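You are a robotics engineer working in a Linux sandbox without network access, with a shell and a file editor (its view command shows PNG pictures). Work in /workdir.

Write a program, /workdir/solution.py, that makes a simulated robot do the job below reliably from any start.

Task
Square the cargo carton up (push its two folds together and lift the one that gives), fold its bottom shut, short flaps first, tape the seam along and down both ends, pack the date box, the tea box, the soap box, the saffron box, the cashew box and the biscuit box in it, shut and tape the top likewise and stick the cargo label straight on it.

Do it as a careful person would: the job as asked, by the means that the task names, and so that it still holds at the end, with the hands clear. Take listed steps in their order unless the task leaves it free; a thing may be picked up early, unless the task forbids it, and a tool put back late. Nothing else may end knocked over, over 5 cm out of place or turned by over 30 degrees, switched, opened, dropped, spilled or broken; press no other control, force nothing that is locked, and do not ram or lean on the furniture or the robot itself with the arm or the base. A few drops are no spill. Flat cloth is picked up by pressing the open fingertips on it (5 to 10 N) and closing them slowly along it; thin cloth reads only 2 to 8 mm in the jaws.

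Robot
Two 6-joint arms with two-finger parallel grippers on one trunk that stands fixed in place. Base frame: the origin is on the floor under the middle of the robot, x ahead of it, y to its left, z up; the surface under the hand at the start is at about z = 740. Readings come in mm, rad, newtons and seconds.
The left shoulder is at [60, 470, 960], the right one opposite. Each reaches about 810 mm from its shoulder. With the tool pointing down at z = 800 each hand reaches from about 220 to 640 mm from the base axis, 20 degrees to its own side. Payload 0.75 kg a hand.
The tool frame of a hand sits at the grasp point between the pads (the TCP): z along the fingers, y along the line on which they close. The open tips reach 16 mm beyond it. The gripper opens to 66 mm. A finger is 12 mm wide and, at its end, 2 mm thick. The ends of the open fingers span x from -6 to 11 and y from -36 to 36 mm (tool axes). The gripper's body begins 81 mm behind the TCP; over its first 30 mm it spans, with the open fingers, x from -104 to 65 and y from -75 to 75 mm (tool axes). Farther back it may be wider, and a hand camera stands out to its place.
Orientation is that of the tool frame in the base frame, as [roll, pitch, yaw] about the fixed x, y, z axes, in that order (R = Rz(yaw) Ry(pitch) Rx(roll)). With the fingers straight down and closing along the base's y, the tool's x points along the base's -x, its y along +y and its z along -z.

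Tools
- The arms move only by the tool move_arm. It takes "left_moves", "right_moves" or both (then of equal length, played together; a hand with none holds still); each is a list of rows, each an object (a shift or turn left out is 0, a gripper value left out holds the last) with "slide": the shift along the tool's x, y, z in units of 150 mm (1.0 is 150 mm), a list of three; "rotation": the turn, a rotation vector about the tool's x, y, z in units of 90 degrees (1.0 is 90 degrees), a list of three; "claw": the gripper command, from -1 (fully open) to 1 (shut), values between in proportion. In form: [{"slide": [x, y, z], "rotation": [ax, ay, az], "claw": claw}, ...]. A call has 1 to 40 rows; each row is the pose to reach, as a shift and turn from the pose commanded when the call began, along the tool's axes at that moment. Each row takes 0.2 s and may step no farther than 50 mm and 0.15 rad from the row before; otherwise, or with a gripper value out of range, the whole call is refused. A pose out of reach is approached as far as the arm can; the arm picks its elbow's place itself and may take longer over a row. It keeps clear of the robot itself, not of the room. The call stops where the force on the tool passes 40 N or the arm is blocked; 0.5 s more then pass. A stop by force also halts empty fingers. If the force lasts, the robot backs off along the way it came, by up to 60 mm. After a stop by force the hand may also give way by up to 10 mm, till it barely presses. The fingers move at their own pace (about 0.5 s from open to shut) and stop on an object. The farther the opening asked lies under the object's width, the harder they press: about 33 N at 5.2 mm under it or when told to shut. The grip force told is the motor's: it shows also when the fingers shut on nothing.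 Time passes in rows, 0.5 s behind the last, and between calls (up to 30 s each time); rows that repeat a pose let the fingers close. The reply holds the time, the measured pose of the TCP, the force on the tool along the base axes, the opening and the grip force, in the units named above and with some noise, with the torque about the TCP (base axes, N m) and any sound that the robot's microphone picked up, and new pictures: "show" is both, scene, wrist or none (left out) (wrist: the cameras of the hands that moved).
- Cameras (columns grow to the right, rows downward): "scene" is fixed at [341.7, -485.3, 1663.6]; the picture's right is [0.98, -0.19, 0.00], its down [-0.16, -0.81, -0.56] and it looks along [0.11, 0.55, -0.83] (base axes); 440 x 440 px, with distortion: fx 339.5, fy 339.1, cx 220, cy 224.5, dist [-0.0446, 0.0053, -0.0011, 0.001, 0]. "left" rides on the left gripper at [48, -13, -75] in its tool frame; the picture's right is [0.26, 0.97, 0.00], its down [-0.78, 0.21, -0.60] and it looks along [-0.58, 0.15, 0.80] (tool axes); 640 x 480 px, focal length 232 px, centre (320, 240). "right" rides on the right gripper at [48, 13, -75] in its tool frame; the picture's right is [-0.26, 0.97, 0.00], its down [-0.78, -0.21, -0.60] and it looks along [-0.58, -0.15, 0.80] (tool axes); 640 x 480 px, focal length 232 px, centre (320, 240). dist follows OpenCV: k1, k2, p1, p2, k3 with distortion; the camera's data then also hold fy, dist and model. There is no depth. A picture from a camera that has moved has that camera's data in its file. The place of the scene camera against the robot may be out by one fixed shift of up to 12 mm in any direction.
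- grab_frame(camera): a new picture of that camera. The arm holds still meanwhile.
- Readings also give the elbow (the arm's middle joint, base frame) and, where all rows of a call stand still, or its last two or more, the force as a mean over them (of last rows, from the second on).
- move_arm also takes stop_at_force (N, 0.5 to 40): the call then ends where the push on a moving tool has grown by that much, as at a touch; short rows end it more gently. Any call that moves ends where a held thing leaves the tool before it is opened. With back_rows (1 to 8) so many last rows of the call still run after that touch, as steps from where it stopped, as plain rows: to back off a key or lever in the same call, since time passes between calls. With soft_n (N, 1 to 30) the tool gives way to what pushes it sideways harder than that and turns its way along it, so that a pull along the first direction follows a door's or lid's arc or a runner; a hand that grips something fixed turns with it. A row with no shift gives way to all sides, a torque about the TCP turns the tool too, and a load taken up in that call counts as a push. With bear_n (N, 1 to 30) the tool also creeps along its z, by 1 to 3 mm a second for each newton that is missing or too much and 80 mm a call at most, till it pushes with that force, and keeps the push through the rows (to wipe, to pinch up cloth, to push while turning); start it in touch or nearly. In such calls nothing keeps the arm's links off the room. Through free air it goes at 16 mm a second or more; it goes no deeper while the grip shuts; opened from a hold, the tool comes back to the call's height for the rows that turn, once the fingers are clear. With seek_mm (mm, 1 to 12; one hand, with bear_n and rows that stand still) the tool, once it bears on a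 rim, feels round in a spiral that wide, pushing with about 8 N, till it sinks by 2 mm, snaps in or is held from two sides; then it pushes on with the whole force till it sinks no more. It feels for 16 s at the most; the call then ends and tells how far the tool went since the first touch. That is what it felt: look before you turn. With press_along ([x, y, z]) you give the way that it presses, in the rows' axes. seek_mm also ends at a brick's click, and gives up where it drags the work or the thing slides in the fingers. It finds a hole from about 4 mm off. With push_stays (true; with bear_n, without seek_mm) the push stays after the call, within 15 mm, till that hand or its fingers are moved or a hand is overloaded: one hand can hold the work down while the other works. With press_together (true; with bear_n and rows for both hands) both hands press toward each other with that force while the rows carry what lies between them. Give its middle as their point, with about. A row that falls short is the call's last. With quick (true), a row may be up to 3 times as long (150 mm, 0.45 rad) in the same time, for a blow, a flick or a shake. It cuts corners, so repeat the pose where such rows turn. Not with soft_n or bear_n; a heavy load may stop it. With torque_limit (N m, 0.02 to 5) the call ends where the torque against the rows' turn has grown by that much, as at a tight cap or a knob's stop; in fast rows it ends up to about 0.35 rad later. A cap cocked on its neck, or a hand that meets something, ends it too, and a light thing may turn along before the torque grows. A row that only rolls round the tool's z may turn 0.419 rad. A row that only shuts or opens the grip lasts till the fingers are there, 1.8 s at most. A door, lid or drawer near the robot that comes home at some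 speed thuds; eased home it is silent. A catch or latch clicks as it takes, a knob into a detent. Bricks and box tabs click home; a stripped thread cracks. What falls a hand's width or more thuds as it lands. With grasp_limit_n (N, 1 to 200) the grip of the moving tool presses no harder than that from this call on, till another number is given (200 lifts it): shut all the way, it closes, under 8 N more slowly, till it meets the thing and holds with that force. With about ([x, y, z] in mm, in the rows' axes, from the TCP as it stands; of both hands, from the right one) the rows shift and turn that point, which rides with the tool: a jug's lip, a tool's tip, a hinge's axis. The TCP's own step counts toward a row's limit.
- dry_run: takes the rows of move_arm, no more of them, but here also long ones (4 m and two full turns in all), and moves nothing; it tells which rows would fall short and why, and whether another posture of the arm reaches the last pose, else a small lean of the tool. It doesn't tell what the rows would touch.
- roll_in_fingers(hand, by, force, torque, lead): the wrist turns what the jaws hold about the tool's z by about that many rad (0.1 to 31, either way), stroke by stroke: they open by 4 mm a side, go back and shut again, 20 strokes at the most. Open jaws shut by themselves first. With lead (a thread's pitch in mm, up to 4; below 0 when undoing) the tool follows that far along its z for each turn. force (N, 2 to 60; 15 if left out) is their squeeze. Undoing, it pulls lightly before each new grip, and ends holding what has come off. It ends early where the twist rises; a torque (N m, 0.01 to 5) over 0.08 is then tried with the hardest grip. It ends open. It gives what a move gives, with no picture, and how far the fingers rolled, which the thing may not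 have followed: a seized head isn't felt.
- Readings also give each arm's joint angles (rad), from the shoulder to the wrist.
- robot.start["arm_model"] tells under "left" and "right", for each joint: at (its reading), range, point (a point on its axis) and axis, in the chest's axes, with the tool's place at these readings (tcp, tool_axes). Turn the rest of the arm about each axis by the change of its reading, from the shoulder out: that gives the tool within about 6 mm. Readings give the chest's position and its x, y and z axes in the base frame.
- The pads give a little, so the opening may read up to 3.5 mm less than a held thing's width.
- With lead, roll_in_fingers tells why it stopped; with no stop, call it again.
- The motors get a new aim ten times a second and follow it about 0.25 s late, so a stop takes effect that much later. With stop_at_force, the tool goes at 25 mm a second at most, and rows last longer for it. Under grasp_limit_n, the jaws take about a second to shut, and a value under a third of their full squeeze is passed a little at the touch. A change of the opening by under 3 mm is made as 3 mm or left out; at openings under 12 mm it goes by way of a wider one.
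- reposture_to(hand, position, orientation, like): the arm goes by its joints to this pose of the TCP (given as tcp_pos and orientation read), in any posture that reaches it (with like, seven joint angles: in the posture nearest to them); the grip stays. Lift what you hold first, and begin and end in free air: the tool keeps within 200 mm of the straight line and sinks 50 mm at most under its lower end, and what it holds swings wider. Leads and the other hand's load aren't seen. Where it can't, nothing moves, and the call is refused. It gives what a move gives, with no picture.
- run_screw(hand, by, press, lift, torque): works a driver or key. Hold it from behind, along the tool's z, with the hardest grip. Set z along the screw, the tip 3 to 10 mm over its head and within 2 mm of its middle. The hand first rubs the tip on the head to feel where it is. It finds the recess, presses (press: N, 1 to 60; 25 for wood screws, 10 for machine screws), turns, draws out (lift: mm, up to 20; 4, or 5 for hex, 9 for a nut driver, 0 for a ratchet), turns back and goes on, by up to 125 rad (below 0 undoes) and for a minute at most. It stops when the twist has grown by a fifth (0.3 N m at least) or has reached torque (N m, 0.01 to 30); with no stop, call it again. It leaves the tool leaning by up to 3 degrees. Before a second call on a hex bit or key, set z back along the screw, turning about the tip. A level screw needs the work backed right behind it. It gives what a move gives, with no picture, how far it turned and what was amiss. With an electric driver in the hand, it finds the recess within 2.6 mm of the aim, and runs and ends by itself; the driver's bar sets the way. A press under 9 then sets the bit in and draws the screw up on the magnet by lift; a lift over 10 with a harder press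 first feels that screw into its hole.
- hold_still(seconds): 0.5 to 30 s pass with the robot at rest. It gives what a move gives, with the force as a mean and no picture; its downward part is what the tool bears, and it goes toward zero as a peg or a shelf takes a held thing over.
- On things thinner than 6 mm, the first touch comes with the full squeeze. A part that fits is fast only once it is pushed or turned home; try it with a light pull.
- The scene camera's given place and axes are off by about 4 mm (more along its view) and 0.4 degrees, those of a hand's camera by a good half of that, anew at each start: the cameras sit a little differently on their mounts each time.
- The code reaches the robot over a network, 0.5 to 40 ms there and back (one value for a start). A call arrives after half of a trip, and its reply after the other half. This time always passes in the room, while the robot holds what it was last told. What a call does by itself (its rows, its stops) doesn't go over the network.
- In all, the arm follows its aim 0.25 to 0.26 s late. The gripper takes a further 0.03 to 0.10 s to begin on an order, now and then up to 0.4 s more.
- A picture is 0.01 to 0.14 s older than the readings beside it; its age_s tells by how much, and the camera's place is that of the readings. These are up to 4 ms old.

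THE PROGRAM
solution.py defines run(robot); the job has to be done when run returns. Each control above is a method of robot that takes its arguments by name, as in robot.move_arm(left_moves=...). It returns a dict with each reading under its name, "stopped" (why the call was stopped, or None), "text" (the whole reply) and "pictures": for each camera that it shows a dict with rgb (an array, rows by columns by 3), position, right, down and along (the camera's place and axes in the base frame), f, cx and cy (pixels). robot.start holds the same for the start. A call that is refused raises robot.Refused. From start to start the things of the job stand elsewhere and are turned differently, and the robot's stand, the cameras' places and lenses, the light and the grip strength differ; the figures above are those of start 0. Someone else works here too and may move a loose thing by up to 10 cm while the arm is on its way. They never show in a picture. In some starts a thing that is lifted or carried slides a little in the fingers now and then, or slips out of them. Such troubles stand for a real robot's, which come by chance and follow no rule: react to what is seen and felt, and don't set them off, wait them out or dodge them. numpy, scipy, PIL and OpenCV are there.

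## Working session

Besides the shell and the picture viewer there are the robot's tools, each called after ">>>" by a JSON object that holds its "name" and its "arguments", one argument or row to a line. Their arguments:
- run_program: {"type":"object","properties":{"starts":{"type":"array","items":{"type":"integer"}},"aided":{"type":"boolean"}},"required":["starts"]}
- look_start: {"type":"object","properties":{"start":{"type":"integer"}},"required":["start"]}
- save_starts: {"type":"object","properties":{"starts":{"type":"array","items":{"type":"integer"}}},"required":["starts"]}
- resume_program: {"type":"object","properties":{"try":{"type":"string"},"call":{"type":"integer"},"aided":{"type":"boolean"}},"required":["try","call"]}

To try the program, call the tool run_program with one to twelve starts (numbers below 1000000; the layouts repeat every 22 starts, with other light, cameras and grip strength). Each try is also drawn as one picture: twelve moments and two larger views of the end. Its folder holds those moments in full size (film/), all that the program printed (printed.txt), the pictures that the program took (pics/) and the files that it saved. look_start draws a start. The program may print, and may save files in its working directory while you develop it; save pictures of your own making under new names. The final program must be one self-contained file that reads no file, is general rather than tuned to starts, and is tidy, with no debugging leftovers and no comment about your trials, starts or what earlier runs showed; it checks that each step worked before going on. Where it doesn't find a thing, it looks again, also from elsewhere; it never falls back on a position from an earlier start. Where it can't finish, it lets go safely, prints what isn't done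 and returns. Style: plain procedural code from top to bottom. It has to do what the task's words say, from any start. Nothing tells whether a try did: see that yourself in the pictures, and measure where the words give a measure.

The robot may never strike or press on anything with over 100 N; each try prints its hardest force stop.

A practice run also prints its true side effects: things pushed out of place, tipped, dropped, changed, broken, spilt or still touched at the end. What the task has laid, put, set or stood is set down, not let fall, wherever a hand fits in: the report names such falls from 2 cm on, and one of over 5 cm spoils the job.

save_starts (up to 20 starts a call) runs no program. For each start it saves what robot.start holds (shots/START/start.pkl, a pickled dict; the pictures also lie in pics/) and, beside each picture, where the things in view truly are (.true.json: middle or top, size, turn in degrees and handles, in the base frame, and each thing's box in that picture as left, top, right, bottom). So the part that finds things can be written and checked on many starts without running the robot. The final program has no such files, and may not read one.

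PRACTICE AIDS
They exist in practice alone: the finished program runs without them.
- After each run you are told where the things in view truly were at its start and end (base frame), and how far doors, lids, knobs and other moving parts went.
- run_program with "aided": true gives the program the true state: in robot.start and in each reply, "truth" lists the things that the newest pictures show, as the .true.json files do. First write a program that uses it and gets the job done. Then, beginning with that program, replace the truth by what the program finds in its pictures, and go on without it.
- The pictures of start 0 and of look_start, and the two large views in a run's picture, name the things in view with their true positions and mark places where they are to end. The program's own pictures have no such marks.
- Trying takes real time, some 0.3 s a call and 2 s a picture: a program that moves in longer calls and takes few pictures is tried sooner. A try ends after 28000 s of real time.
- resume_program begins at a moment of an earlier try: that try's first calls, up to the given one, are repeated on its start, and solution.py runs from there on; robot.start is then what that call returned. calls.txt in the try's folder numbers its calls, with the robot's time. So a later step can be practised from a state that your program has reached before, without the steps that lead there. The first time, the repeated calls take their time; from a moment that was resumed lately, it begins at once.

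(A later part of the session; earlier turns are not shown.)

>>> {"name": "run_program", "arguments": {
  "starts": [132,126,118,113,114,115,116,117,119,120,121,122],
  "aided": true
}}

```text
start 132: the program ran to its end; ended at 1124 s after 519 calls; force stops 0; side effects: none; picture: runs/099_start132/film.png
truly, at the start (base frame, mm): cargo carton middle [427.0, 107.0, 742.0], turned -73.0 degrees; date box middle [347.0, 339.0, 758.0], turned -76.0 degrees; cargo carton inside top [385.0, 94.0, 828.0], turned -73.0 degrees; tea box middle [352.0, 494.0, 760.0], turned -90.0 degrees; soap box middle [657.0, 161.0, 755.0], turned 98.0 degrees; saffron box middle [480.0, 331.0, 751.0], turned -47.0 degrees; cashew box middle [605.0, 279.0, 759.0], turned 175.0 degrees; biscuit box middle [533.0, 547.0, 757.0], turned 87.0 degrees; cargo label middle [360.0, -310.0, 815.0], turned -65.0 degrees; cargo carton front bottom flap middle [338.0, 80.0, 742.0], turned to 0.0 degrees (shut 90.0, open 0.0); cargo carton back bottom flap middle [387.0, -83.0, 752.0], turned to 0.0 degrees (shut 90.0, open 0.0); cargo carton left bottom flap middle [331.0, 115.0, 749.0], turned to 0.0 degrees (shut 90.0, open 0.0); cargo carton right bottom flap middle [401.0, -115.0, 745.0], turned to -0.0 degrees (shut 90.0, open 0.0); cargo carton back wall middle [477.0, -55.0, 752.0], turned to 178.0 degrees (shut 90.0, open 0.0); cargo carton left wall middle [417.0, 141.0, 749.0], turned to 2.0 degrees (shut 90.0, open 0.0); cargo carton right wall middle [487.0, -89.0, 745.0], turned to 2.0 degrees (shut 90.0, open 0.0)
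truly, at the end (base frame, mm): cargo label middle [373.0, -77.0, 845.0], turned 59.0 degrees; label feeder middle [383.0, -299.0, 777.0], turned -65.0 degrees; cargo carton back wall middle [351.0, -117.0, 792.0], turned to 90.6 degrees (shut 90.0, open 0.0); cargo carton back top flap middle [373.0, -80.0, 843.0], turned to 90.2 degrees (shut 90.0, open 0.0); cargo carton right top flap middle [462.0, -84.0, 839.0], turned to 90.0 degrees (shut 90.0, open 0.0); cargo carton right wall middle [499.0, -106.0, 792.0], turned to 89.4 degrees (shut 90.0, open 0.0)
truly, parts that move: cargo carton front bottom flap turns from 90 (shut) to 0 (open) degrees: 0 at the start, -1.5 to 90.3 on the way, 90 at the end; cargo carton back bottom flap turns from 90 (shut) to 0 (open) degrees: 0 at the start, -2.5 to 90.3 on the way, 90 at the end; cargo carton left bottom flap turns from 90 (shut) to 0 (open) degrees: 0 at the start, 0 to 115.9 on the way, 89.7 at the end; cargo carton right bottom flap turns from 90 (shut) to 0 (open) degrees: -0 at the start, -0 to 110.9 on the way, 89.7 at the end; cargo carton back wall turns from 90 (shut) to 0 (open) degrees: 178 at the start, 45 to 178 on the way, 90.6 at the end; cargo carton left wall turns from 90 (shut) to 0 (open) degrees: 2 at the start, 2 to 108.9 on the way, 89.4 at the end; cargo carton right wall turns from 90 (shut) to 0 (open) degrees: 2 at the start, 2 to 135 on the way, 89.4 at the end; cargo carton left top flap turns from 90 (shut) to 0 (open) degrees: 0 at the start, 0 to 112.4 on the way, 90 at the end
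The carton is packed, taped and labelled.

start 126: the program ran to its end; ended at 1069 s after 500 calls; force stops 0; side effects: none; picture: runs/099_start126/film.png
truly, at the start (base frame, mm): cargo carton middle [379.0, 94.0, 742.0], turned -62.0 degrees; date box middle [321.0, 297.0, 758.0], turned -12.0 degrees; cargo carton inside top [340.0, 73.0, 828.0], turned -62.0 degrees; tea box middle [330.0, 413.0, 760.0], turned -136.0 degrees; soap box middle [448.0, 299.0, 755.0], turned 9.0 degrees; saffron box middle [430.0, 470.0, 751.0], turned -7.0 degrees; cashew box middle [532.0, 422.0, 759.0], turned -59.0 degrees; biscuit box middle [701.0, 401.0, 757.0], turned -116.0 degrees; cargo label middle [303.0, -315.0, 815.0], turned -76.0 degrees; cargo carton front bottom flap middle [296.0, 50.0, 742.0], turned to 0.0 degrees (shut 90.0, open 0.0); cargo carton left bottom flap middle [283.0, 82.0, 749.0], turned to 0.0 degrees (shut 90.0, open 0.0); cargo carton left wall middle [362.0, 125.0, 749.0], turned to 2.0 degrees (shut 90.0, open 0.0); cargo carton back bottom flap middle [377.0, -100.0, 752.0], turned to 0.0 degrees (shut 90.0, open 0.0); cargo carton back wall middle [460.0, -55.0, 752.0], turned to 178.0 degrees (shut 90.0, open 0.0); cargo carton front top flap middle [461.0, 139.0, 742.0], turned to 0.0 degrees (shut 90.0, open 0.0); cargo carton left top flap middle [441.0, 168.0, 749.0], turned to 0.0 degrees (shut 90.0, open 0.0)
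truly, at the end (base frame, mm): cargo carton middle [434.0, 34.0, 792.0], turned -32.0 degrees; cargo label middle [371.0, -77.0, 846.0], turned 58.0 degrees; label feeder middle [328.0, -309.0, 777.0], turned -76.0 degrees; red tape gun middle [533.0, -381.0, 769.0], turned 72.0 degrees; cargo carton back wall middle [344.0, -115.0, 792.0], turned to 90.4 degrees (shut 90.0, open 0.0); cargo carton back top flap middle [367.0, -78.0, 843.0], turned to 90.2 degrees (shut 90.0, open 0.0); cargo carton right top flap middle [456.0, -82.0, 839.0], turned to 90.0 degrees (shut 90.0, open 0.0)
truly, parts that move: cargo carton front bottom flap turns from 90 (shut) to 0 (open) degrees: 0 at the start, -1.5 to 90.3 on the way, 90 at the end; cargo carton left bottom flap turns from 90 (shut) to 0 (open) degrees: 0 at the start, 0 to 110.1 on the way, 89.7 at the end; cargo carton left wall turns from 90 (shut) to 0 (open) degrees: 2 at the start, 2 to 108.2 on the way, 89.6 at the end; cargo carton back bottom flap turns from 90 (shut) to 0 (open) degrees: 0 at the start, -2.6 to 90.3 on the way, 90 at the end; cargo carton back wall turns from 90 (shut) to 0 (open) degrees: 178 at the start, 45 to 178 on the way, 90.4 at the end; cargo carton front top flap turns from 90 (shut) to 0 (open) degrees: 0 at the start, 0 to 90.3 on the way, 90.2 at the end; cargo carton left top flap turns from 90 (shut) to 0 (open) degrees: 0 at the start, 0 to 111.6 on the way, 90 at the end; cargo carton back top flap turns from 90 (shut) to 0 (open) degrees: 0 at the start, -2 to 90.3 on the way, 90.2 at the end
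The carton is packed, taped and labelled.

start 118: the program ran to its end; ended at 1032 s after 478 calls; force stops 0; side effects: none; picture: runs/099_start118/film.png
truly, at the start (base frame, mm): date box middle [332.0, 373.0, 758.0], turned -104.0 degrees; cargo carton inside top [425.0, 135.0, 828.0], turned -90.0 degrees; tea box middle [381.0, 504.0, 760.0], turned -41.0 degrees; soap box middle [436.0, 312.0, 755.0], turned -176.0 degrees; saffron box middle [507.0, 466.0, 751.0], turned -133.0 degrees; cashew box middle [668.0, 293.0, 759.0], turned -91.0 degrees; biscuit box middle [719.0, 415.0, 757.0], turned 42.0 degrees; cargo label middle [370.0, -265.0, 815.0], turned -90.0 degrees; cargo carton back bottom flap middle [376.0, -35.0, 752.0], turned to 0.0 degrees (shut 90.0, open 0.0); cargo carton right bottom flap middle [380.0, -70.0, 745.0], turned to -0.0 degrees (shut 90.0, open 0.0); cargo carton front bottom flap middle [376.0, 135.0, 742.0], turned to 0.0 degrees (shut 90.0, open 0.0); cargo carton back wall middle [470.0, -35.0, 752.0], turned to 178.0 degrees (shut 90.0, open 0.0); cargo carton left bottom flap middle [380.0, 170.0, 749.0], turned to 0.0 degrees (shut 90.0, open 0.0); cargo carton right wall middle [470.0, -70.0, 745.0], turned to 2.0 degrees (shut 90.0, open 0.0); cargo carton left wall middle [470.0, 170.0, 749.0], turned to 2.0 degrees (shut 90.0, open 0.0); label feeder middle [396.0, -265.0, 777.0], turned -90.0 degrees
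truly, at the end (base frame, mm): cargo label middle [377.0, -74.0, 845.0], turned 59.0 degrees; label feeder middle [396.0, -265.0, 777.0], turned -90.0 degrees; cargo carton back wall middle [356.0, -117.0, 792.0], turned to 90.5 degrees (shut 90.0, open 0.0); cargo carton back top flap middle [379.0, -81.0, 843.0], turned to 90.3 degrees (shut 90.0, open 0.0); red tape gun middle [625.0, -374.0, 769.0], turned 80.0 degrees; cargo carton right top flap middle [468.0, -86.0, 839.0], turned to 90.0 degrees (shut 90.0, open 0.0)
truly, parts that move: cargo carton back bottom flap turns from 90 (shut) to 0 (open) degrees: 0 at the start, -2.7 to 90.3 on the way, 90 at the end; cargo carton right bottom flap turns from 90 (shut) to 0 (open) degrees: -0 at the start, -0 to 111.3 on the way, 89.7 at the end; cargo carton front bottom flap turns from 90 (shut) to 0 (open) degrees: 0 at the start, -1.5 to 90.3 on the way, 90 at the end; cargo carton back wall turns from 90 (shut) to 0 (open) degrees: 178 at the start, 45 to 178 on the way, 90.5 at the end; cargo carton left bottom flap turns from 90 (shut) to 0 (open) degrees: 0 at the start, 0 to 114.8 on the way, 89.7 at the end; cargo carton right wall turns from 90 (shut) to 0 (open) degrees: 2 at the start, 2 to 135 on the way, 89.5 at the end; cargo carton left wall turns from 90 (shut) to 0 (open) degrees: 2 at the start, 2 to 135 on the way, 89.5 at the end; cargo carton left top flap turns from 90 (shut) to 0 (open) degrees: 0 at the start, 0 to 112.5 on the way, 90 at the end
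The carton is packed, taped and labelled.

start 113: the program ran to its end; ended at 1036 s after 478 calls; force stops 0; side effects: none; picture: runs/099_start113/film.png
truly, at the start (base frame, mm): cargo carton middle [370.0, 135.0, 742.0], turned -90.0 degrees; date box middle [521.0, 504.0, 758.0], turned 2.0 degrees; cargo carton inside top [325.0, 135.0, 828.0], turned -90.0 degrees; tea box middle [239.0, 525.0, 760.0], turned 174.0 degrees; soap box middle [248.0, 326.0, 755.0], turned -170.0 degrees; saffron box middle [358.0, 539.0, 751.0], turned 24.0 degrees; cashew box middle [583.0, 352.0, 759.0], turned -19.0 degrees; biscuit box middle [385.0, 344.0, 757.0], turned 34.0 degrees; cargo label middle [270.0, -265.0, 815.0], turned -90.0 degrees; cargo carton back bottom flap middle [276.0, -35.0, 752.0], turned to 0.0 degrees (shut 90.0, open 0.0); cargo carton front bottom flap middle [276.0, 135.0, 742.0], turned to 0.0 degrees (shut 90.0, open 0.0); cargo carton back wall middle [370.0, -35.0, 752.0], turned to 178.0 degrees (shut 90.0, open 0.0); cargo carton left bottom flap middle [280.0, 170.0, 749.0], turned to 0.0 degrees (shut 90.0, open 0.0); cargo carton left wall middle [370.0, 170.0, 749.0], turned to 2.0 degrees (shut 90.0, open 0.0); cargo carton back top flap middle [464.0, -35.0, 752.0], turned to 0.0 degrees (shut 90.0, open 0.0); cargo carton front top flap middle [464.0, 135.0, 742.0], turned to 0.0 degrees (shut 90.0, open 0.0)
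truly, at the end (base frame, mm): cargo carton middle [449.0, 31.0, 792.0], turned -32.0 degrees; cargo label middle [379.0, -77.0, 845.0], turned 60.0 degrees; label feeder middle [296.0, -265.0, 777.0], turned -90.0 degrees; red tape gun middle [522.0, -371.0, 769.0], turned 81.0 degrees; cargo carton back wall middle [359.0, -117.0, 792.0], turned to 90.5 degrees (shut 90.0, open 0.0); cargo carton back top flap middle [381.0, -81.0, 843.0], turned to 90.2 degrees (shut 90.0, open 0.0); cargo carton right top flap middle [471.0, -85.0, 839.0], turned to 90.0 degrees (shut 90.0, open 0.0); cargo carton right wall middle [507.0, -108.0, 792.0], turned to 89.5 degrees (shut 90.0, open 0.0)
truly, parts that move: cargo carton back bottom flap turns from 90 (shut) to 0 (open) degrees: 0 at the start, -2.6 to 90.3 on the way, 90 at the end; cargo carton front bottom flap turns from 90 (shut) to 0 (open) degrees: 0 at the start, -1.5 to 90.3 on the way, 90 at the end; cargo carton back wall turns from 90 (shut) to 0 (open) degrees: 178 at the start, 45 to 178 on the way, 90.5 at the end; cargo carton left bottom flap turns from 90 (shut) to 0 (open) degrees: 0 at the start, 0 to 113.3 on the way, 89.7 at the end; cargo carton left wall turns from 90 (shut) to 0 (open) degrees: 2 at the start, 2 to 108.6 on the way, 89.5 at the end; cargo carton back top flap turns from 90 (shut) to 0 (open) degrees: 0 at the start, -2.2 to 90.3 on the way, 90.2 at the end; cargo carton front top flap turns from 90 (shut) to 0 (open) degrees: 0 at the start, 0 to 90.3 on the way, 90.2 at the end; cargo carton left top flap turns from 90 (shut) to 0 (open) degrees: 0 at the start, 0 to 113.1 on the way, 90 at the end
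The carton is packed, taped and labelled.

start 114: the program ran to its end; ended at 1272 s after 565 calls; force stops 0; side effects: none; picture: runs/099_start114/film.png
truly, at the start (base frame, mm): cargo carton middle [420.0, 135.0, 742.0], turned -90.0 degrees; date box middle [324.0, 538.0, 758.0], turned -164.0 degrees; cargo carton inside top [375.0, 135.0, 828.0], turned -90.0 degrees; tea box middle [292.0, 448.0, 760.0], turned 0.0 degrees; soap box middle [536.0, 332.0, 755.0], turned 65.0 degrees; saffron box middle [446.0, 390.0, 751.0], turned 57.0 degrees; cashew box middle [449.0, 533.0, 759.0], turned -35.0 degrees; biscuit box middle [617.0, 482.0, 757.0], turned -31.0 degrees; cargo label middle [320.0, -265.0, 815.0], turned -90.0 degrees; cargo carton back bottom flap middle [326.0, -35.0, 752.0], turned to 0.0 degrees (shut 90.0, open 0.0); cargo carton front bottom flap middle [326.0, 135.0, 742.0], turned to 0.0 degrees (shut 90.0, open 0.0); cargo carton back wall middle [420.0, -35.0, 752.0], turned to 178.0 degrees (shut 90.0, open 0.0); cargo carton left bottom flap middle [330.0, 170.0, 749.0], turned to 0.0 degrees (shut 90.0, open 0.0); cargo carton left wall middle [420.0, 170.0, 749.0], turned to 2.0 degrees (shut 90.0, open 0.0); cargo carton back top flap middle [514.0, -35.0, 752.0], turned to 0.0 degrees (shut 90.0, open 0.0); cargo carton front top flap middle [514.0, 135.0, 742.0], turned to 0.0 degrees (shut 90.0, open 0.0)
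truly, at the end (base frame, mm): cargo carton middle [451.0, 35.0, 792.0], turned -33.0 degrees; cargo label middle [379.0, -68.0, 845.0], turned 57.0 degrees; label feeder middle [346.0, -265.0, 777.0], turned -90.0 degrees; red tape gun middle [566.0, -370.0, 769.0], turned 77.0 degrees; cargo carton back wall middle [359.0, -112.0, 792.0], turned to 90.5 degrees (shut 90.0, open 0.0); cargo carton back top flap middle [382.0, -76.0, 843.0], turned to 90.3 degrees (shut 90.0, open 0.0); cargo carton right top flap middle [471.0, -81.0, 839.0], turned to 90.0 degrees (shut 90.0, open 0.0)
truly, parts that move: cargo carton back bottom flap turns from 90 (shut) to 0 (open) degrees: 0 at the start, -2.5 to 90.3 on the way, 90 at the end; cargo carton front bottom flap turns from 90 (shut) to 0 (open) degrees: 0 at the start, -1.5 to 90.3 on the way, 90 at the end; cargo carton back wall turns from 90 (shut) to 0 (open) degrees: 178 at the start, 45 to 178 on the way, 90.5 at the end; cargo carton left bottom flap turns from 90 (shut) to 0 (open) degrees: 0 at the start, 0 to 112.1 on the way, 89.7 at the end; cargo carton left wall turns from 90 (shut) to 0 (open) degrees: 2 at the start, 2 to 135 on the way, 89.5 at the end; cargo carton back top flap turns from 90 (shut) to 0 (open) degrees: 0 at the start, -1.4 to 90.3 on the way, 90.3 at the end; cargo carton front top flap turns from 90 (shut) to 0 (open) degrees: 0 at the start, -1.5 to 90.3 on the way, 90.2 at the end; cargo carton left top flap turns from 90 (shut) to 0 (open) degrees: 0 at the start, 0 to 113 on the way, 90 at the end
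The carton is packed, taped and labelled.

start 115: the program ran to its end; ended at 1171 s after 515 calls; force stops 0; side effects: none; picture: runs/099_start115/film.png
truly, at the start (base frame, mm): cargo carton middle [391.0, 111.0, 742.0], turned -79.0 degrees; date box middle [371.0, 381.0, 758.0], turned -1.0 degrees; cargo carton inside top [348.0, 102.0, 828.0], turned -79.0 degrees; tea box middle [385.0, 488.0, 760.0], turned -61.0 degrees; soap box middle [492.0, 331.0, 755.0], turned 116.0 degrees; saffron box middle [520.0, 480.0, 751.0], turned 95.0 degrees; cashew box middle [629.0, 328.0, 759.0], turned -159.0 degrees; biscuit box middle [660.0, 454.0, 757.0], turned 52.0 degrees; cargo label middle [411.0, -323.0, 815.0], turned -65.0 degrees; cargo carton back bottom flap middle [333.0, -74.0, 752.0], turned to 0.0 degrees (shut 90.0, open 0.0); cargo carton front bottom flap middle [299.0, 93.0, 742.0], turned to 0.0 degrees (shut 90.0, open 0.0); cargo carton left bottom flap middle [296.0, 128.0, 749.0], turned to 0.0 degrees (shut 90.0, open 0.0); cargo carton back wall middle [425.0, -55.0, 752.0], turned to 178.0 degrees (shut 90.0, open 0.0); cargo carton left wall middle [384.0, 146.0, 749.0], turned to 2.0 degrees (shut 90.0, open 0.0); cargo carton back top flap middle [517.0, -37.0, 752.0], turned to 0.0 degrees (shut 90.0, open 0.0); cargo carton front top flap middle [483.0, 130.0, 742.0], turned to 0.0 degrees (shut 90.0, open 0.0)
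truly, at the end (base frame, mm): cargo carton middle [436.0, 25.0, 792.0], turned -30.0 degrees; cargo label middle [370.0, -87.0, 845.0], turned 59.0 degrees; label feeder middle [434.0, -312.0, 777.0], turned -65.0 degrees; cargo carton back wall middle [350.0, -126.0, 792.0], turned to 90.7 degrees (shut 90.0, open 0.0); cargo carton back top flap middle [371.0, -89.0, 843.0], turned to 90.3 degrees (shut 90.0, open 0.0); cargo carton right top flap middle [460.0, -91.0, 839.0], turned to 90.0 degrees (shut 90.0, open 0.0)
truly, parts that move: cargo carton back bottom flap turns from 90 (shut) to 0 (open) degrees: 0 at the start, -2.6 to 90.3 on the way, 90 at the end; cargo carton front bottom flap turns from 90 (shut) to 0 (open) degrees: 0 at the start, -1.5 to 90.3 on the way, 90 at the end; cargo carton left bottom flap turns from 90 (shut) to 0 (open) degrees: 0 at the start, 0 to 114.4 on the way, 89.7 at the end; cargo carton back wall turns from 90 (shut) to 0 (open) degrees: 178 at the start, 45 to 178 on the way, 90.7 at the end; cargo carton left wall turns from 90 (shut) to 0 (open) degrees: 2 at the start, 2 to 107.5 on the way, 89.3 at the end; cargo carton back top flap turns from 90 (shut) to 0 (open) degrees: 0 at the start, -2.5 to 90.3 on the way, 90.3 at the end; cargo carton front top flap turns from 90 (shut) to 0 (open) degrees: 0 at the start, -1 to 90.3 on the way, 90.2 at the end; cargo carton left top flap turns from 90 (shut) to 0 (open) degrees: 0 at the start, 0 to 118 on the way, 90 at the end
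The carton is packed, taped and labelled.

start 116: the program ran to its end; ended at 1041 s after 480 calls; force stops 0; side effects: none; picture: runs/099_start116/film.png
truly, at the start (base frame, mm): cargo carton middle [370.0, 135.0, 742.0], turned -90.0 degrees; date box middle [316.0, 339.0, 758.0], turned 102.0 degrees; cargo carton inside top [325.0, 135.0, 828.0], turned -90.0 degrees; tea box middle [427.0, 528.0, 760.0], turned 1.0 degrees; soap box middle [300.0, 471.0, 755.0], turned -113.0 degrees; saffron box middle [415.0, 425.0, 751.0], turned -153.0 degrees; cashew box middle [538.0, 314.0, 759.0], turned -122.0 degrees; biscuit box middle [564.0, 505.0, 757.0], turned -43.0 degrees; cargo label middle [270.0, -265.0, 815.0], turned -90.0 degrees; cargo carton back bottom flap middle [276.0, -35.0, 752.0], turned to 0.0 degrees (shut 90.0, open 0.0); cargo carton front bottom flap middle [276.0, 135.0, 742.0], turned to 0.0 degrees (shut 90.0, open 0.0); cargo carton left bottom flap middle [280.0, 170.0, 749.0], turned to 0.0 degrees (shut 90.0, open 0.0); cargo carton back wall middle [370.0, -35.0, 752.0], turned to 178.0 degrees (shut 90.0, open 0.0); cargo carton left wall middle [370.0, 170.0, 749.0], turned to 2.0 degrees (shut 90.0, open 0.0); cargo carton back top flap middle [464.0, -35.0, 752.0], turned to 0.0 degrees (shut 90.0, open 0.0); cargo carton front top flap middle [464.0, 135.0, 742.0], turned to 0.0 degrees (shut 90.0, open 0.0)
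truly, at the end (base frame, mm): cargo carton middle [442.0, 33.0, 792.0], turned -30.0 degrees; cargo label middle [377.0, -79.0, 845.0], turned 59.0 degrees; label feeder middle [296.0, -265.0, 777.0], turned -90.0 degrees; red tape gun middle [523.0, -370.0, 769.0], turned 80.0 degrees; cargo carton back wall middle [355.0, -118.0, 792.0], turned to 90.5 degrees (shut 90.0, open 0.0); cargo carton back top flap middle [377.0, -80.0, 843.0], turned to 90.3 degrees (shut 90.0, open 0.0); cargo carton right top flap middle [466.0, -83.0, 839.0], turned to 90.0 degrees (shut 90.0, open 0.0)
truly, parts that move: cargo carton back bottom flap turns from 90 (shut) to 0 (open) degrees: 0 at the start, -2.6 to 90.3 on the way, 90 at the end; cargo carton front bottom flap turns from 90 (shut) to 0 (open) degrees: 0 at the start, -1.5 to 90.3 on the way, 90 at the end; cargo carton left bottom flap turns from 90 (shut) to 0 (open) degrees: 0 at the start, 0 to 109.9 on the way, 89.7 at the end; cargo carton back wall turns from 90 (shut) to 0 (open) degrees: 178 at the start, 45 to 178 on the way, 90.5 at the end; cargo carton left wall turns from 90 (shut) to 0 (open) degrees: 2 at the start, 2 to 105.2 on the way, 89.5 at the end; cargo carton back top flap turns from 90 (shut) to 0 (open) degrees: 0 at the start, -1.5 to 90.3 on the way, 90.3 at the end; cargo carton front top flap turns from 90 (shut) to 0 (open) degrees: 0 at the start, 0 to 90.3 on the way, 90.2 at the end; cargo carton left top flap turns from 90 (shut) to 0 (open) degrees: 0 at the start, 0 to 113.1 on the way, 90 at the end
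The carton is packed, taped and labelled.

start 117: the program ran to its end; ended at 1071 s after 507 calls; force stops 0; side effects: none; picture: runs/099_start117/film.png
truly, at the start (base frame, mm): cargo carton middle [370.0, 135.0, 742.0], turned -90.0 degrees; date box middle [290.0, 411.0, 758.0], turned -66.0 degrees; cargo carton inside top [325.0, 135.0, 828.0], turned -90.0 degrees; tea box middle [267.0, 519.0, 760.0], turned -13.0 degrees; soap box middle [424.0, 399.0, 755.0], turned 39.0 degrees; saffron box middle [404.0, 505.0, 751.0], turned 114.0 degrees; cashew box middle [531.0, 314.0, 759.0], turned 1.0 degrees; biscuit box middle [526.0, 511.0, 757.0], turned 32.0 degrees; cargo label middle [270.0, -265.0, 815.0], turned -90.0 degrees; cargo carton back bottom flap middle [276.0, -35.0, 752.0], turned to 0.0 degrees (shut 90.0, open 0.0); cargo carton back wall middle [370.0, -35.0, 752.0], turned to 178.0 degrees (shut 90.0, open 0.0); cargo carton front bottom flap middle [276.0, 135.0, 742.0], turned to 0.0 degrees (shut 90.0, open 0.0); cargo carton left bottom flap middle [280.0, 170.0, 749.0], turned to 0.0 degrees (shut 90.0, open 0.0); cargo carton left wall middle [370.0, 170.0, 749.0], turned to 2.0 degrees (shut 90.0, open 0.0); cargo carton back top flap middle [464.0, -35.0, 752.0], turned to 0.0 degrees (shut 90.0, open 0.0); cargo carton front top flap middle [464.0, 135.0, 742.0], turned to 0.0 degrees (shut 90.0, open 0.0)
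truly, at the end (base frame, mm): cargo carton middle [440.0, 36.0, 792.0], turned -32.0 degrees; cargo label middle [371.0, -72.0, 845.0], turned 59.0 degrees; label feeder middle [296.0, -265.0, 777.0], turned -90.0 degrees; red tape gun middle [526.0, -378.0, 769.0], turned 80.0 degrees; cargo carton back wall middle [349.0, -113.0, 792.0], turned to 90.5 degrees (shut 90.0, open 0.0); cargo carton back top flap middle [372.0, -76.0, 843.0], turned to 90.2 degrees (shut 90.0, open 0.0); cargo carton right top flap middle [461.0, -80.0, 839.0], turned to 90.0 degrees (shut 90.0, open 0.0); cargo carton right wall middle [498.0, -103.0, 792.0], turned to 89.5 degrees (shut 90.0, open 0.0)
truly, parts that move: cargo carton back bottom flap turns from 90 (shut) to 0 (open) degrees: 0 at the start, -2.5 to 90.3 on the way, 90 at the end; cargo carton back wall turns from 90 (shut) to 0 (open) degrees: 178 at the start, 45 to 178 on the way, 90.5 at the end; cargo carton front bottom flap turns from 90 (shut) to 0 (open) degrees: 0 at the start, -1.5 to 90.3 on the way, 90 at the end; cargo carton left bottom flap turns from 90 (shut) to 0 (open) degrees: 0 at the start, 0 to 111.3 on the way, 89.7 at the end; cargo carton left wall turns from 90 (shut) to 0 (open) degrees: 2 at the start, 2 to 107.9 on the way, 89.5 at the end; cargo carton back top flap turns from 90 (shut) to 0 (open) degrees: 0 at the start, -2.2 to 90.3 on the way, 90.2 at the end; cargo carton front top flap turns from 90 (shut) to 0 (open) degrees: 0 at the start, 0 to 90.3 on the way, 90.2 at the end; cargo carton left top flap turns from 90 (shut) to 0 (open) degrees: 0 at the start, 0 to 108.6 on the way, 90 at the end
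The carton is packed, taped and labelled.

start 119: the program ran to its end; ended at 1075 s after 488 calls; force stops 0; side effects: none; picture: runs/099_start119/film.png
truly, at the start (base frame, mm): date box middle [371.0, 329.0, 758.0], turned -19.0 degrees; cargo carton inside top [425.0, 135.0, 828.0], turned -90.0 degrees; tea box middle [377.0, 463.0, 760.0], turned 9.0 degrees; soap box middle [562.0, 521.0, 755.0], turned 177.0 degrees; saffron box middle [665.0, 215.0, 751.0], turned 65.0 degrees; cashew box middle [525.0, 334.0, 759.0], turned -3.0 degrees; biscuit box middle [581.0, 437.0, 757.0], turned 15.0 degrees; cargo label middle [370.0, -265.0, 815.0], turned -90.0 degrees; cargo carton back bottom flap middle [376.0, -35.0, 752.0], turned to 0.0 degrees (shut 90.0, open 0.0); cargo carton right bottom flap middle [380.0, -70.0, 745.0], turned to -0.0 degrees (shut 90.0, open 0.0); cargo carton front bottom flap middle [376.0, 135.0, 742.0], turned to 0.0 degrees (shut 90.0, open 0.0); cargo carton left bottom flap middle [380.0, 170.0, 749.0], turned to 0.0 degrees (shut 90.0, open 0.0); cargo carton back wall middle [470.0, -35.0, 752.0], turned to 178.0 degrees (shut 90.0, open 0.0); cargo carton left wall middle [470.0, 170.0, 749.0], turned to 2.0 degrees (shut 90.0, open 0.0); cargo carton back top flap middle [564.0, -35.0, 752.0], turned to 0.0 degrees (shut 90.0, open 0.0); label feeder middle [396.0, -265.0, 777.0], turned -90.0 degrees
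truly, at the end (base frame, mm): cargo label middle [372.0, -82.0, 845.0], turned 56.0 degrees; label feeder middle [396.0, -265.0, 777.0], turned -90.0 degrees; cargo carton back wall middle [352.0, -121.0, 792.0], turned to 90.4 degrees (shut 90.0, open 0.0); cargo carton back top flap middle [375.0, -85.0, 843.0], turned to 90.2 degrees (shut 90.0, open 0.0); cargo carton right top flap middle [465.0, -91.0, 839.0], turned to 89.9 degrees (shut 90.0, open 0.0); red tape gun middle [626.0, -374.0, 769.0], turned 80.0 degrees
truly, parts that move: cargo carton back bottom flap turns from 90 (shut) to 0 (open) degrees: 0 at the start, -2.5 to 90.3 on the way, 90 at the end; cargo carton right bottom flap turns from 90 (shut) to 0 (open) degrees: -0 at the start, -0 to 108.9 on the way, 89.7 at the end; cargo carton front bottom flap turns from 90 (shut) to 0 (open) degrees: 0 at the start, -1.4 to 90.3 on the way, 90 at the end; cargo carton left bottom flap turns from 90 (shut) to 0 (open) degrees: 0 at the start, 0 to 109.7 on the way, 89.7 at the end; cargo carton back wall turns from 90 (shut) to 0 (open) degrees: 178 at the start, 45 to 178 on the way, 90.4 at the end; cargo carton left wall turns from 90 (shut) to 0 (open) degrees: 2 at the start, 2 to 103.6 on the way, 89.6 at the end; cargo carton back top flap turns from 90 (shut) to 0 (open) degrees: 0 at the start, -3.2 to 90.3 on the way, 90.2 at the end; cargo carton left top flap turns from 90 (shut) to 0 (open) degrees: 0 at the start, 0 to 109.5 on the way, 89.9 at the end
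The carton is packed, taped and labelled.

start 120: the program ran to its end; ended at 1075 s after 487 calls; force stops 0; side effects: none; picture: runs/099_start120/film.png
truly, at the start (base frame, mm): cargo carton middle [464.0, 135.0, 742.0], turned -81.0 degrees; date box middle [304.0, 358.0, 758.0], turned 167.0 degrees; cargo carton inside top [420.0, 127.0, 828.0], turned -81.0 degrees; tea box middle [302.0, 529.0, 760.0], turned 18.0 degrees; soap box middle [516.0, 559.0, 755.0], turned 137.0 degrees; saffron box middle [488.0, 324.0, 751.0], turned -160.0 degrees; cashew box middle [672.0, 368.0, 759.0], turned -86.0 degrees; biscuit box middle [462.0, 410.0, 757.0], turned -14.0 degrees; cargo label middle [356.0, -259.0, 815.0], turned -108.0 degrees; cargo carton front bottom flap middle [372.0, 119.0, 742.0], turned to 0.0 degrees (shut 90.0, open 0.0); cargo carton back bottom flap middle [400.0, -48.0, 752.0], turned to 0.0 degrees (shut 90.0, open 0.0); cargo carton left bottom flap middle [370.0, 155.0, 749.0], turned to 0.0 degrees (shut 90.0, open 0.0); cargo carton back wall middle [492.0, -33.0, 752.0], turned to 178.0 degrees (shut 90.0, open 0.0); cargo carton left wall middle [459.0, 169.0, 749.0], turned to 2.0 degrees (shut 90.0, open 0.0); cargo carton front top flap middle [557.0, 150.0, 742.0], turned to 0.0 degrees (shut 90.0, open 0.0); cargo carton left top flap middle [547.0, 184.0, 749.0], turned to 0.0 degrees (shut 90.0, open 0.0)
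truly, at the end (base frame, mm): cargo label middle [383.0, -78.0, 845.0], turned 57.0 degrees; label feeder middle [381.0, -267.0, 777.0], turned -108.0 degrees; cargo carton back wall middle [361.0, -115.0, 792.0], turned to 90.5 degrees (shut 90.0, open 0.0); red tape gun middle [604.0, -388.0, 769.0], turned 101.0 degrees; cargo carton back top flap middle [384.0, -79.0, 843.0], turned to 90.2 degrees (shut 90.0, open 0.0); cargo carton right top flap middle [473.0, -85.0, 839.0], turned to 90.0 degrees (shut 90.0, open 0.0); cargo carton right wall middle [510.0, -109.0, 792.0], turned to 89.5 degrees (shut 90.0, open 0.0)
truly, parts that move: cargo carton front bottom flap turns from 90 (shut) to 0 (open) degrees: 0 at the start, -1.3 to 90.3 on the way, 90 at the end; cargo carton back bottom flap turns from 90 (shut) to 0 (open) degrees: 0 at the start, -2.7 to 90.3 on the way, 90 at the end; cargo carton left bottom flap turns from 90 (shut) to 0 (open) degrees: 0 at the start, 0 to 113.9 on the way, 89.7 at the end; cargo carton back wall turns from 90 (shut) to 0 (open) degrees: 178 at the start, 45 to 178 on the way, 90.5 at the end; cargo carton left wall turns from 90 (shut) to 0 (open) degrees: 2 at the start, 2 to 108.7 on the way, 89.5 at the end; cargo carton front top flap turns from 90 (shut) to 0 (open) degrees: 0 at the start, 0 to 90.3 on the way, 90.2 at the end; cargo carton left top flap turns from 90 (shut) to 0 (open) degrees: 0 at the start, 0 to 113 on the way, 90 at the end; cargo carton back top flap turns from 90 (shut) to 0 (open) degrees: 0 at the start, -1.4 to 90.3 on the way, 90.2 at the end
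The carton is packed, taped and labelled.

start 121: the program ran to its end; ended at 255 s after 116 calls; force stops 0; side effects: none; picture: runs/099_start121/film.png
truly, at the start (base frame, mm): cargo carton middle [311.0, 112.0, 742.0], turned -89.0 degrees; date box middle [289.0, 347.0, 758.0], turned -81.0 degrees; cargo carton inside top [266.0, 112.0, 828.0], turned -89.0 degrees; tea box middle [246.0, 534.0, 760.0], turned -135.0 degrees; soap box middle [415.0, 323.0, 755.0], turned -93.0 degrees; saffron box middle [369.0, 468.0, 751.0], turned -90.0 degrees; cashew box middle [502.0, 335.0, 759.0], turned 113.0 degrees; biscuit box middle [506.0, 547.0, 757.0], turned 141.0 degrees; cargo label middle [298.0, -289.0, 815.0], turned -72.0 degrees; cargo carton left wall middle [310.0, 147.0, 749.0], turned to 2.0 degrees (shut 90.0, open 0.0); cargo carton front bottom flap middle [217.0, 111.0, 742.0], turned to 0.0 degrees (shut 90.0, open 0.0); cargo carton back wall middle [312.0, -58.0, 752.0], turned to 178.0 degrees (shut 90.0, open 0.0); cargo carton left bottom flap middle [220.0, 147.0, 749.0], turned to 0.0 degrees (shut 90.0, open 0.0); cargo carton back bottom flap middle [218.0, -59.0, 752.0], turned to 0.0 degrees (shut 90.0, open 0.0); cargo carton front top flap middle [405.0, 113.0, 742.0], turned to 0.0 degrees (shut 90.0, open 0.0); cargo carton left top flap middle [400.0, 148.0, 749.0], turned to 0.0 degrees (shut 90.0, open 0.0)
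truly, at the end (base frame, mm): cargo carton middle [311.0, 112.0, 742.0], turned -89.0 degrees; date box middle [289.0, 347.0, 758.0], turned -81.0 degrees; cargo carton inside top [266.0, 112.0, 828.0], turned -89.0 degrees; tea box middle [246.0, 534.0, 760.0], turned -135.0 degrees; soap box middle [415.0, 323.0, 755.0], turned -93.0 degrees; saffron box middle [369.0, 468.0, 751.0], turned -90.0 degrees; cashew box middle [502.0, 335.0, 759.0], turned 113.0 degrees; biscuit box middle [506.0, 547.0, 757.0], turned 141.0 degrees; cargo label middle [298.0, -289.0, 815.0], turned -72.0 degrees; label feeder middle [323.0, -281.0, 777.0], turned -72.0 degrees; cargo carton left wall middle [310.0, 147.0, 749.0], turned to 2.0 degrees (shut 90.0, open 0.0); cargo carton left bottom flap middle [220.0, 147.0, 749.0], turned to 0.0 degrees (shut 90.0, open 0.0); cargo carton left top flap middle [400.0, 148.0, 749.0], turned to 0.0 degrees (shut 90.0, open 0.0); red tape gun middle [612.0, -373.0, 769.0], turned 68.0 degrees; cargo carton front bottom flap middle [217.0, 111.0, 742.0], turned to 0.0 degrees (shut 90.0, open 0.0); cargo carton front top flap middle [405.0, 113.0, 742.0], turned to 0.0 degrees (shut 90.0, open 0.0)
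truly, parts that move: cargo carton left wall turns from 90 (shut) to 0 (open) degrees: 2 at the start, 2 to 2 on the way, 2 at the end; cargo carton front bottom flap turns from 90 (shut) to 0 (open) degrees: 0 at the start, 0 to 0 on the way, 0 at the end; cargo carton back wall turns from 90 (shut) to 0 (open) degrees: 178 at the start, 178 to 178 on the way, 178 at the end; cargo carton left bottom flap turns from 90 (shut) to 0 (open) degrees: 0 at the start, 0 to 0 on the way, 0 at the end; cargo carton back bottom flap turns from 90 (shut) to 0 (open) degrees: 0 at the start, 0 to 0 on the way, 0 at the end; cargo carton front top flap turns from 90 (shut) to 0 (open) degrees: 0 at the start, 0 to 0 on the way, 0 at the end; cargo carton left top flap turns from 90 (shut) to 0 (open) degrees: 0 at the start, 0 to 0 on the way, 0 at the end; cargo carton back top flap turns from 90 (shut) to 0 (open) degrees: 0 at the start, 0 to 0 on the way, 0 at the end
Stopped, as the views of the flat carton do not agree. Not done: survey, square, stand, shut1, tape1, flip, pack, slide, shut2, tape2, label, home.

start 122: the program ran to its end; ended at 1050 s after 478 calls; force stops 0; side effects: none; picture: runs/099_start122/film.png
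truly, at the start (base frame, mm): cargo carton middle [376.0, 77.0, 742.0], turned -76.0 degrees; date box middle [337.0, 308.0, 758.0], turned -19.0 degrees; cargo carton inside top [333.0, 66.0, 828.0], turned -76.0 degrees; tea box middle [338.0, 442.0, 760.0], turned -9.0 degrees; soap box middle [393.0, 540.0, 755.0], turned -132.0 degrees; saffron box middle [554.0, 480.0, 751.0], turned -97.0 degrees; cashew box middle [465.0, 319.0, 759.0], turned -86.0 degrees; biscuit box middle [614.0, 360.0, 757.0], turned 22.0 degrees; cargo label middle [321.0, -319.0, 815.0], turned -60.0 degrees; cargo carton front bottom flap middle [285.0, 53.0, 742.0], turned to 0.0 degrees (shut 90.0, open 0.0); cargo carton back bottom flap middle [327.0, -111.0, 752.0], turned to 0.0 degrees (shut 90.0, open 0.0); cargo carton left bottom flap middle [280.0, 88.0, 749.0], turned to 0.0 degrees (shut 90.0, open 0.0); cargo carton back wall middle [418.0, -88.0, 752.0], turned to 178.0 degrees (shut 90.0, open 0.0); cargo carton left wall middle [367.0, 111.0, 749.0], turned to 2.0 degrees (shut 90.0, open 0.0); cargo carton front top flap middle [467.0, 100.0, 742.0], turned to 0.0 degrees (shut 90.0, open 0.0); cargo carton left top flap middle [454.0, 133.0, 749.0], turned to 0.0 degrees (shut 90.0, open 0.0)
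truly, at the end (base frame, mm): cargo carton middle [456.0, 37.0, 792.0], turned -32.0 degrees; cargo label middle [388.0, -75.0, 845.0], turned 58.0 degrees; label feeder middle [343.0, -306.0, 777.0], turned -60.0 degrees; red tape gun middle [557.0, -413.0, 769.0], turned 104.0 degrees; cargo carton back wall middle [365.0, -111.0, 792.0], turned to 90.5 degrees (shut 90.0, open 0.0); cargo carton back top flap middle [388.0, -75.0, 843.0], turned to 90.3 degrees (shut 90.0, open 0.0); cargo carton right top flap middle [477.0, -79.0, 839.0], turned to 90.0 degrees (shut 90.0, open 0.0)
truly, parts that move: cargo carton front bottom flap turns from 90 (shut) to 0 (open) degrees: 0 at the start, -1.4 to 90.3 on the way, 90 at the end; cargo carton back bottom flap turns from 90 (shut) to 0 (open) degrees: 0 at the start, -2.5 to 90.3 on the way, 90 at the end; cargo carton left bottom flap turns from 90 (shut) to 0 (open) degrees: 0 at the start, 0 to 112.8 on the way, 89.7 at the end; cargo carton back wall turns from 90 (shut) to 0 (open) degrees: 178 at the start, 45 to 178 on the way, 90.5 at the end; cargo carton left wall turns from 90 (shut) to 0 (open) degrees: 2 at the start, 2 to 106.7 on the way, 89.5 at the end; cargo carton front top flap turns from 90 (shut) to 0 (open) degrees: 0 at the start, 0 to 90.3 on the way, 90.2 at the end; cargo carton left top flap turns from 90 (shut) to 0 (open) degrees: 0 at the start, 0 to 113.1 on the way, 90 at the end; cargo carton back top flap turns from 90 (shut) to 0 (open) degrees: 0 at the start, -3.3 to 90.3 on the way, 90.3 at the end
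The carton is packed, taped and labelled.
```

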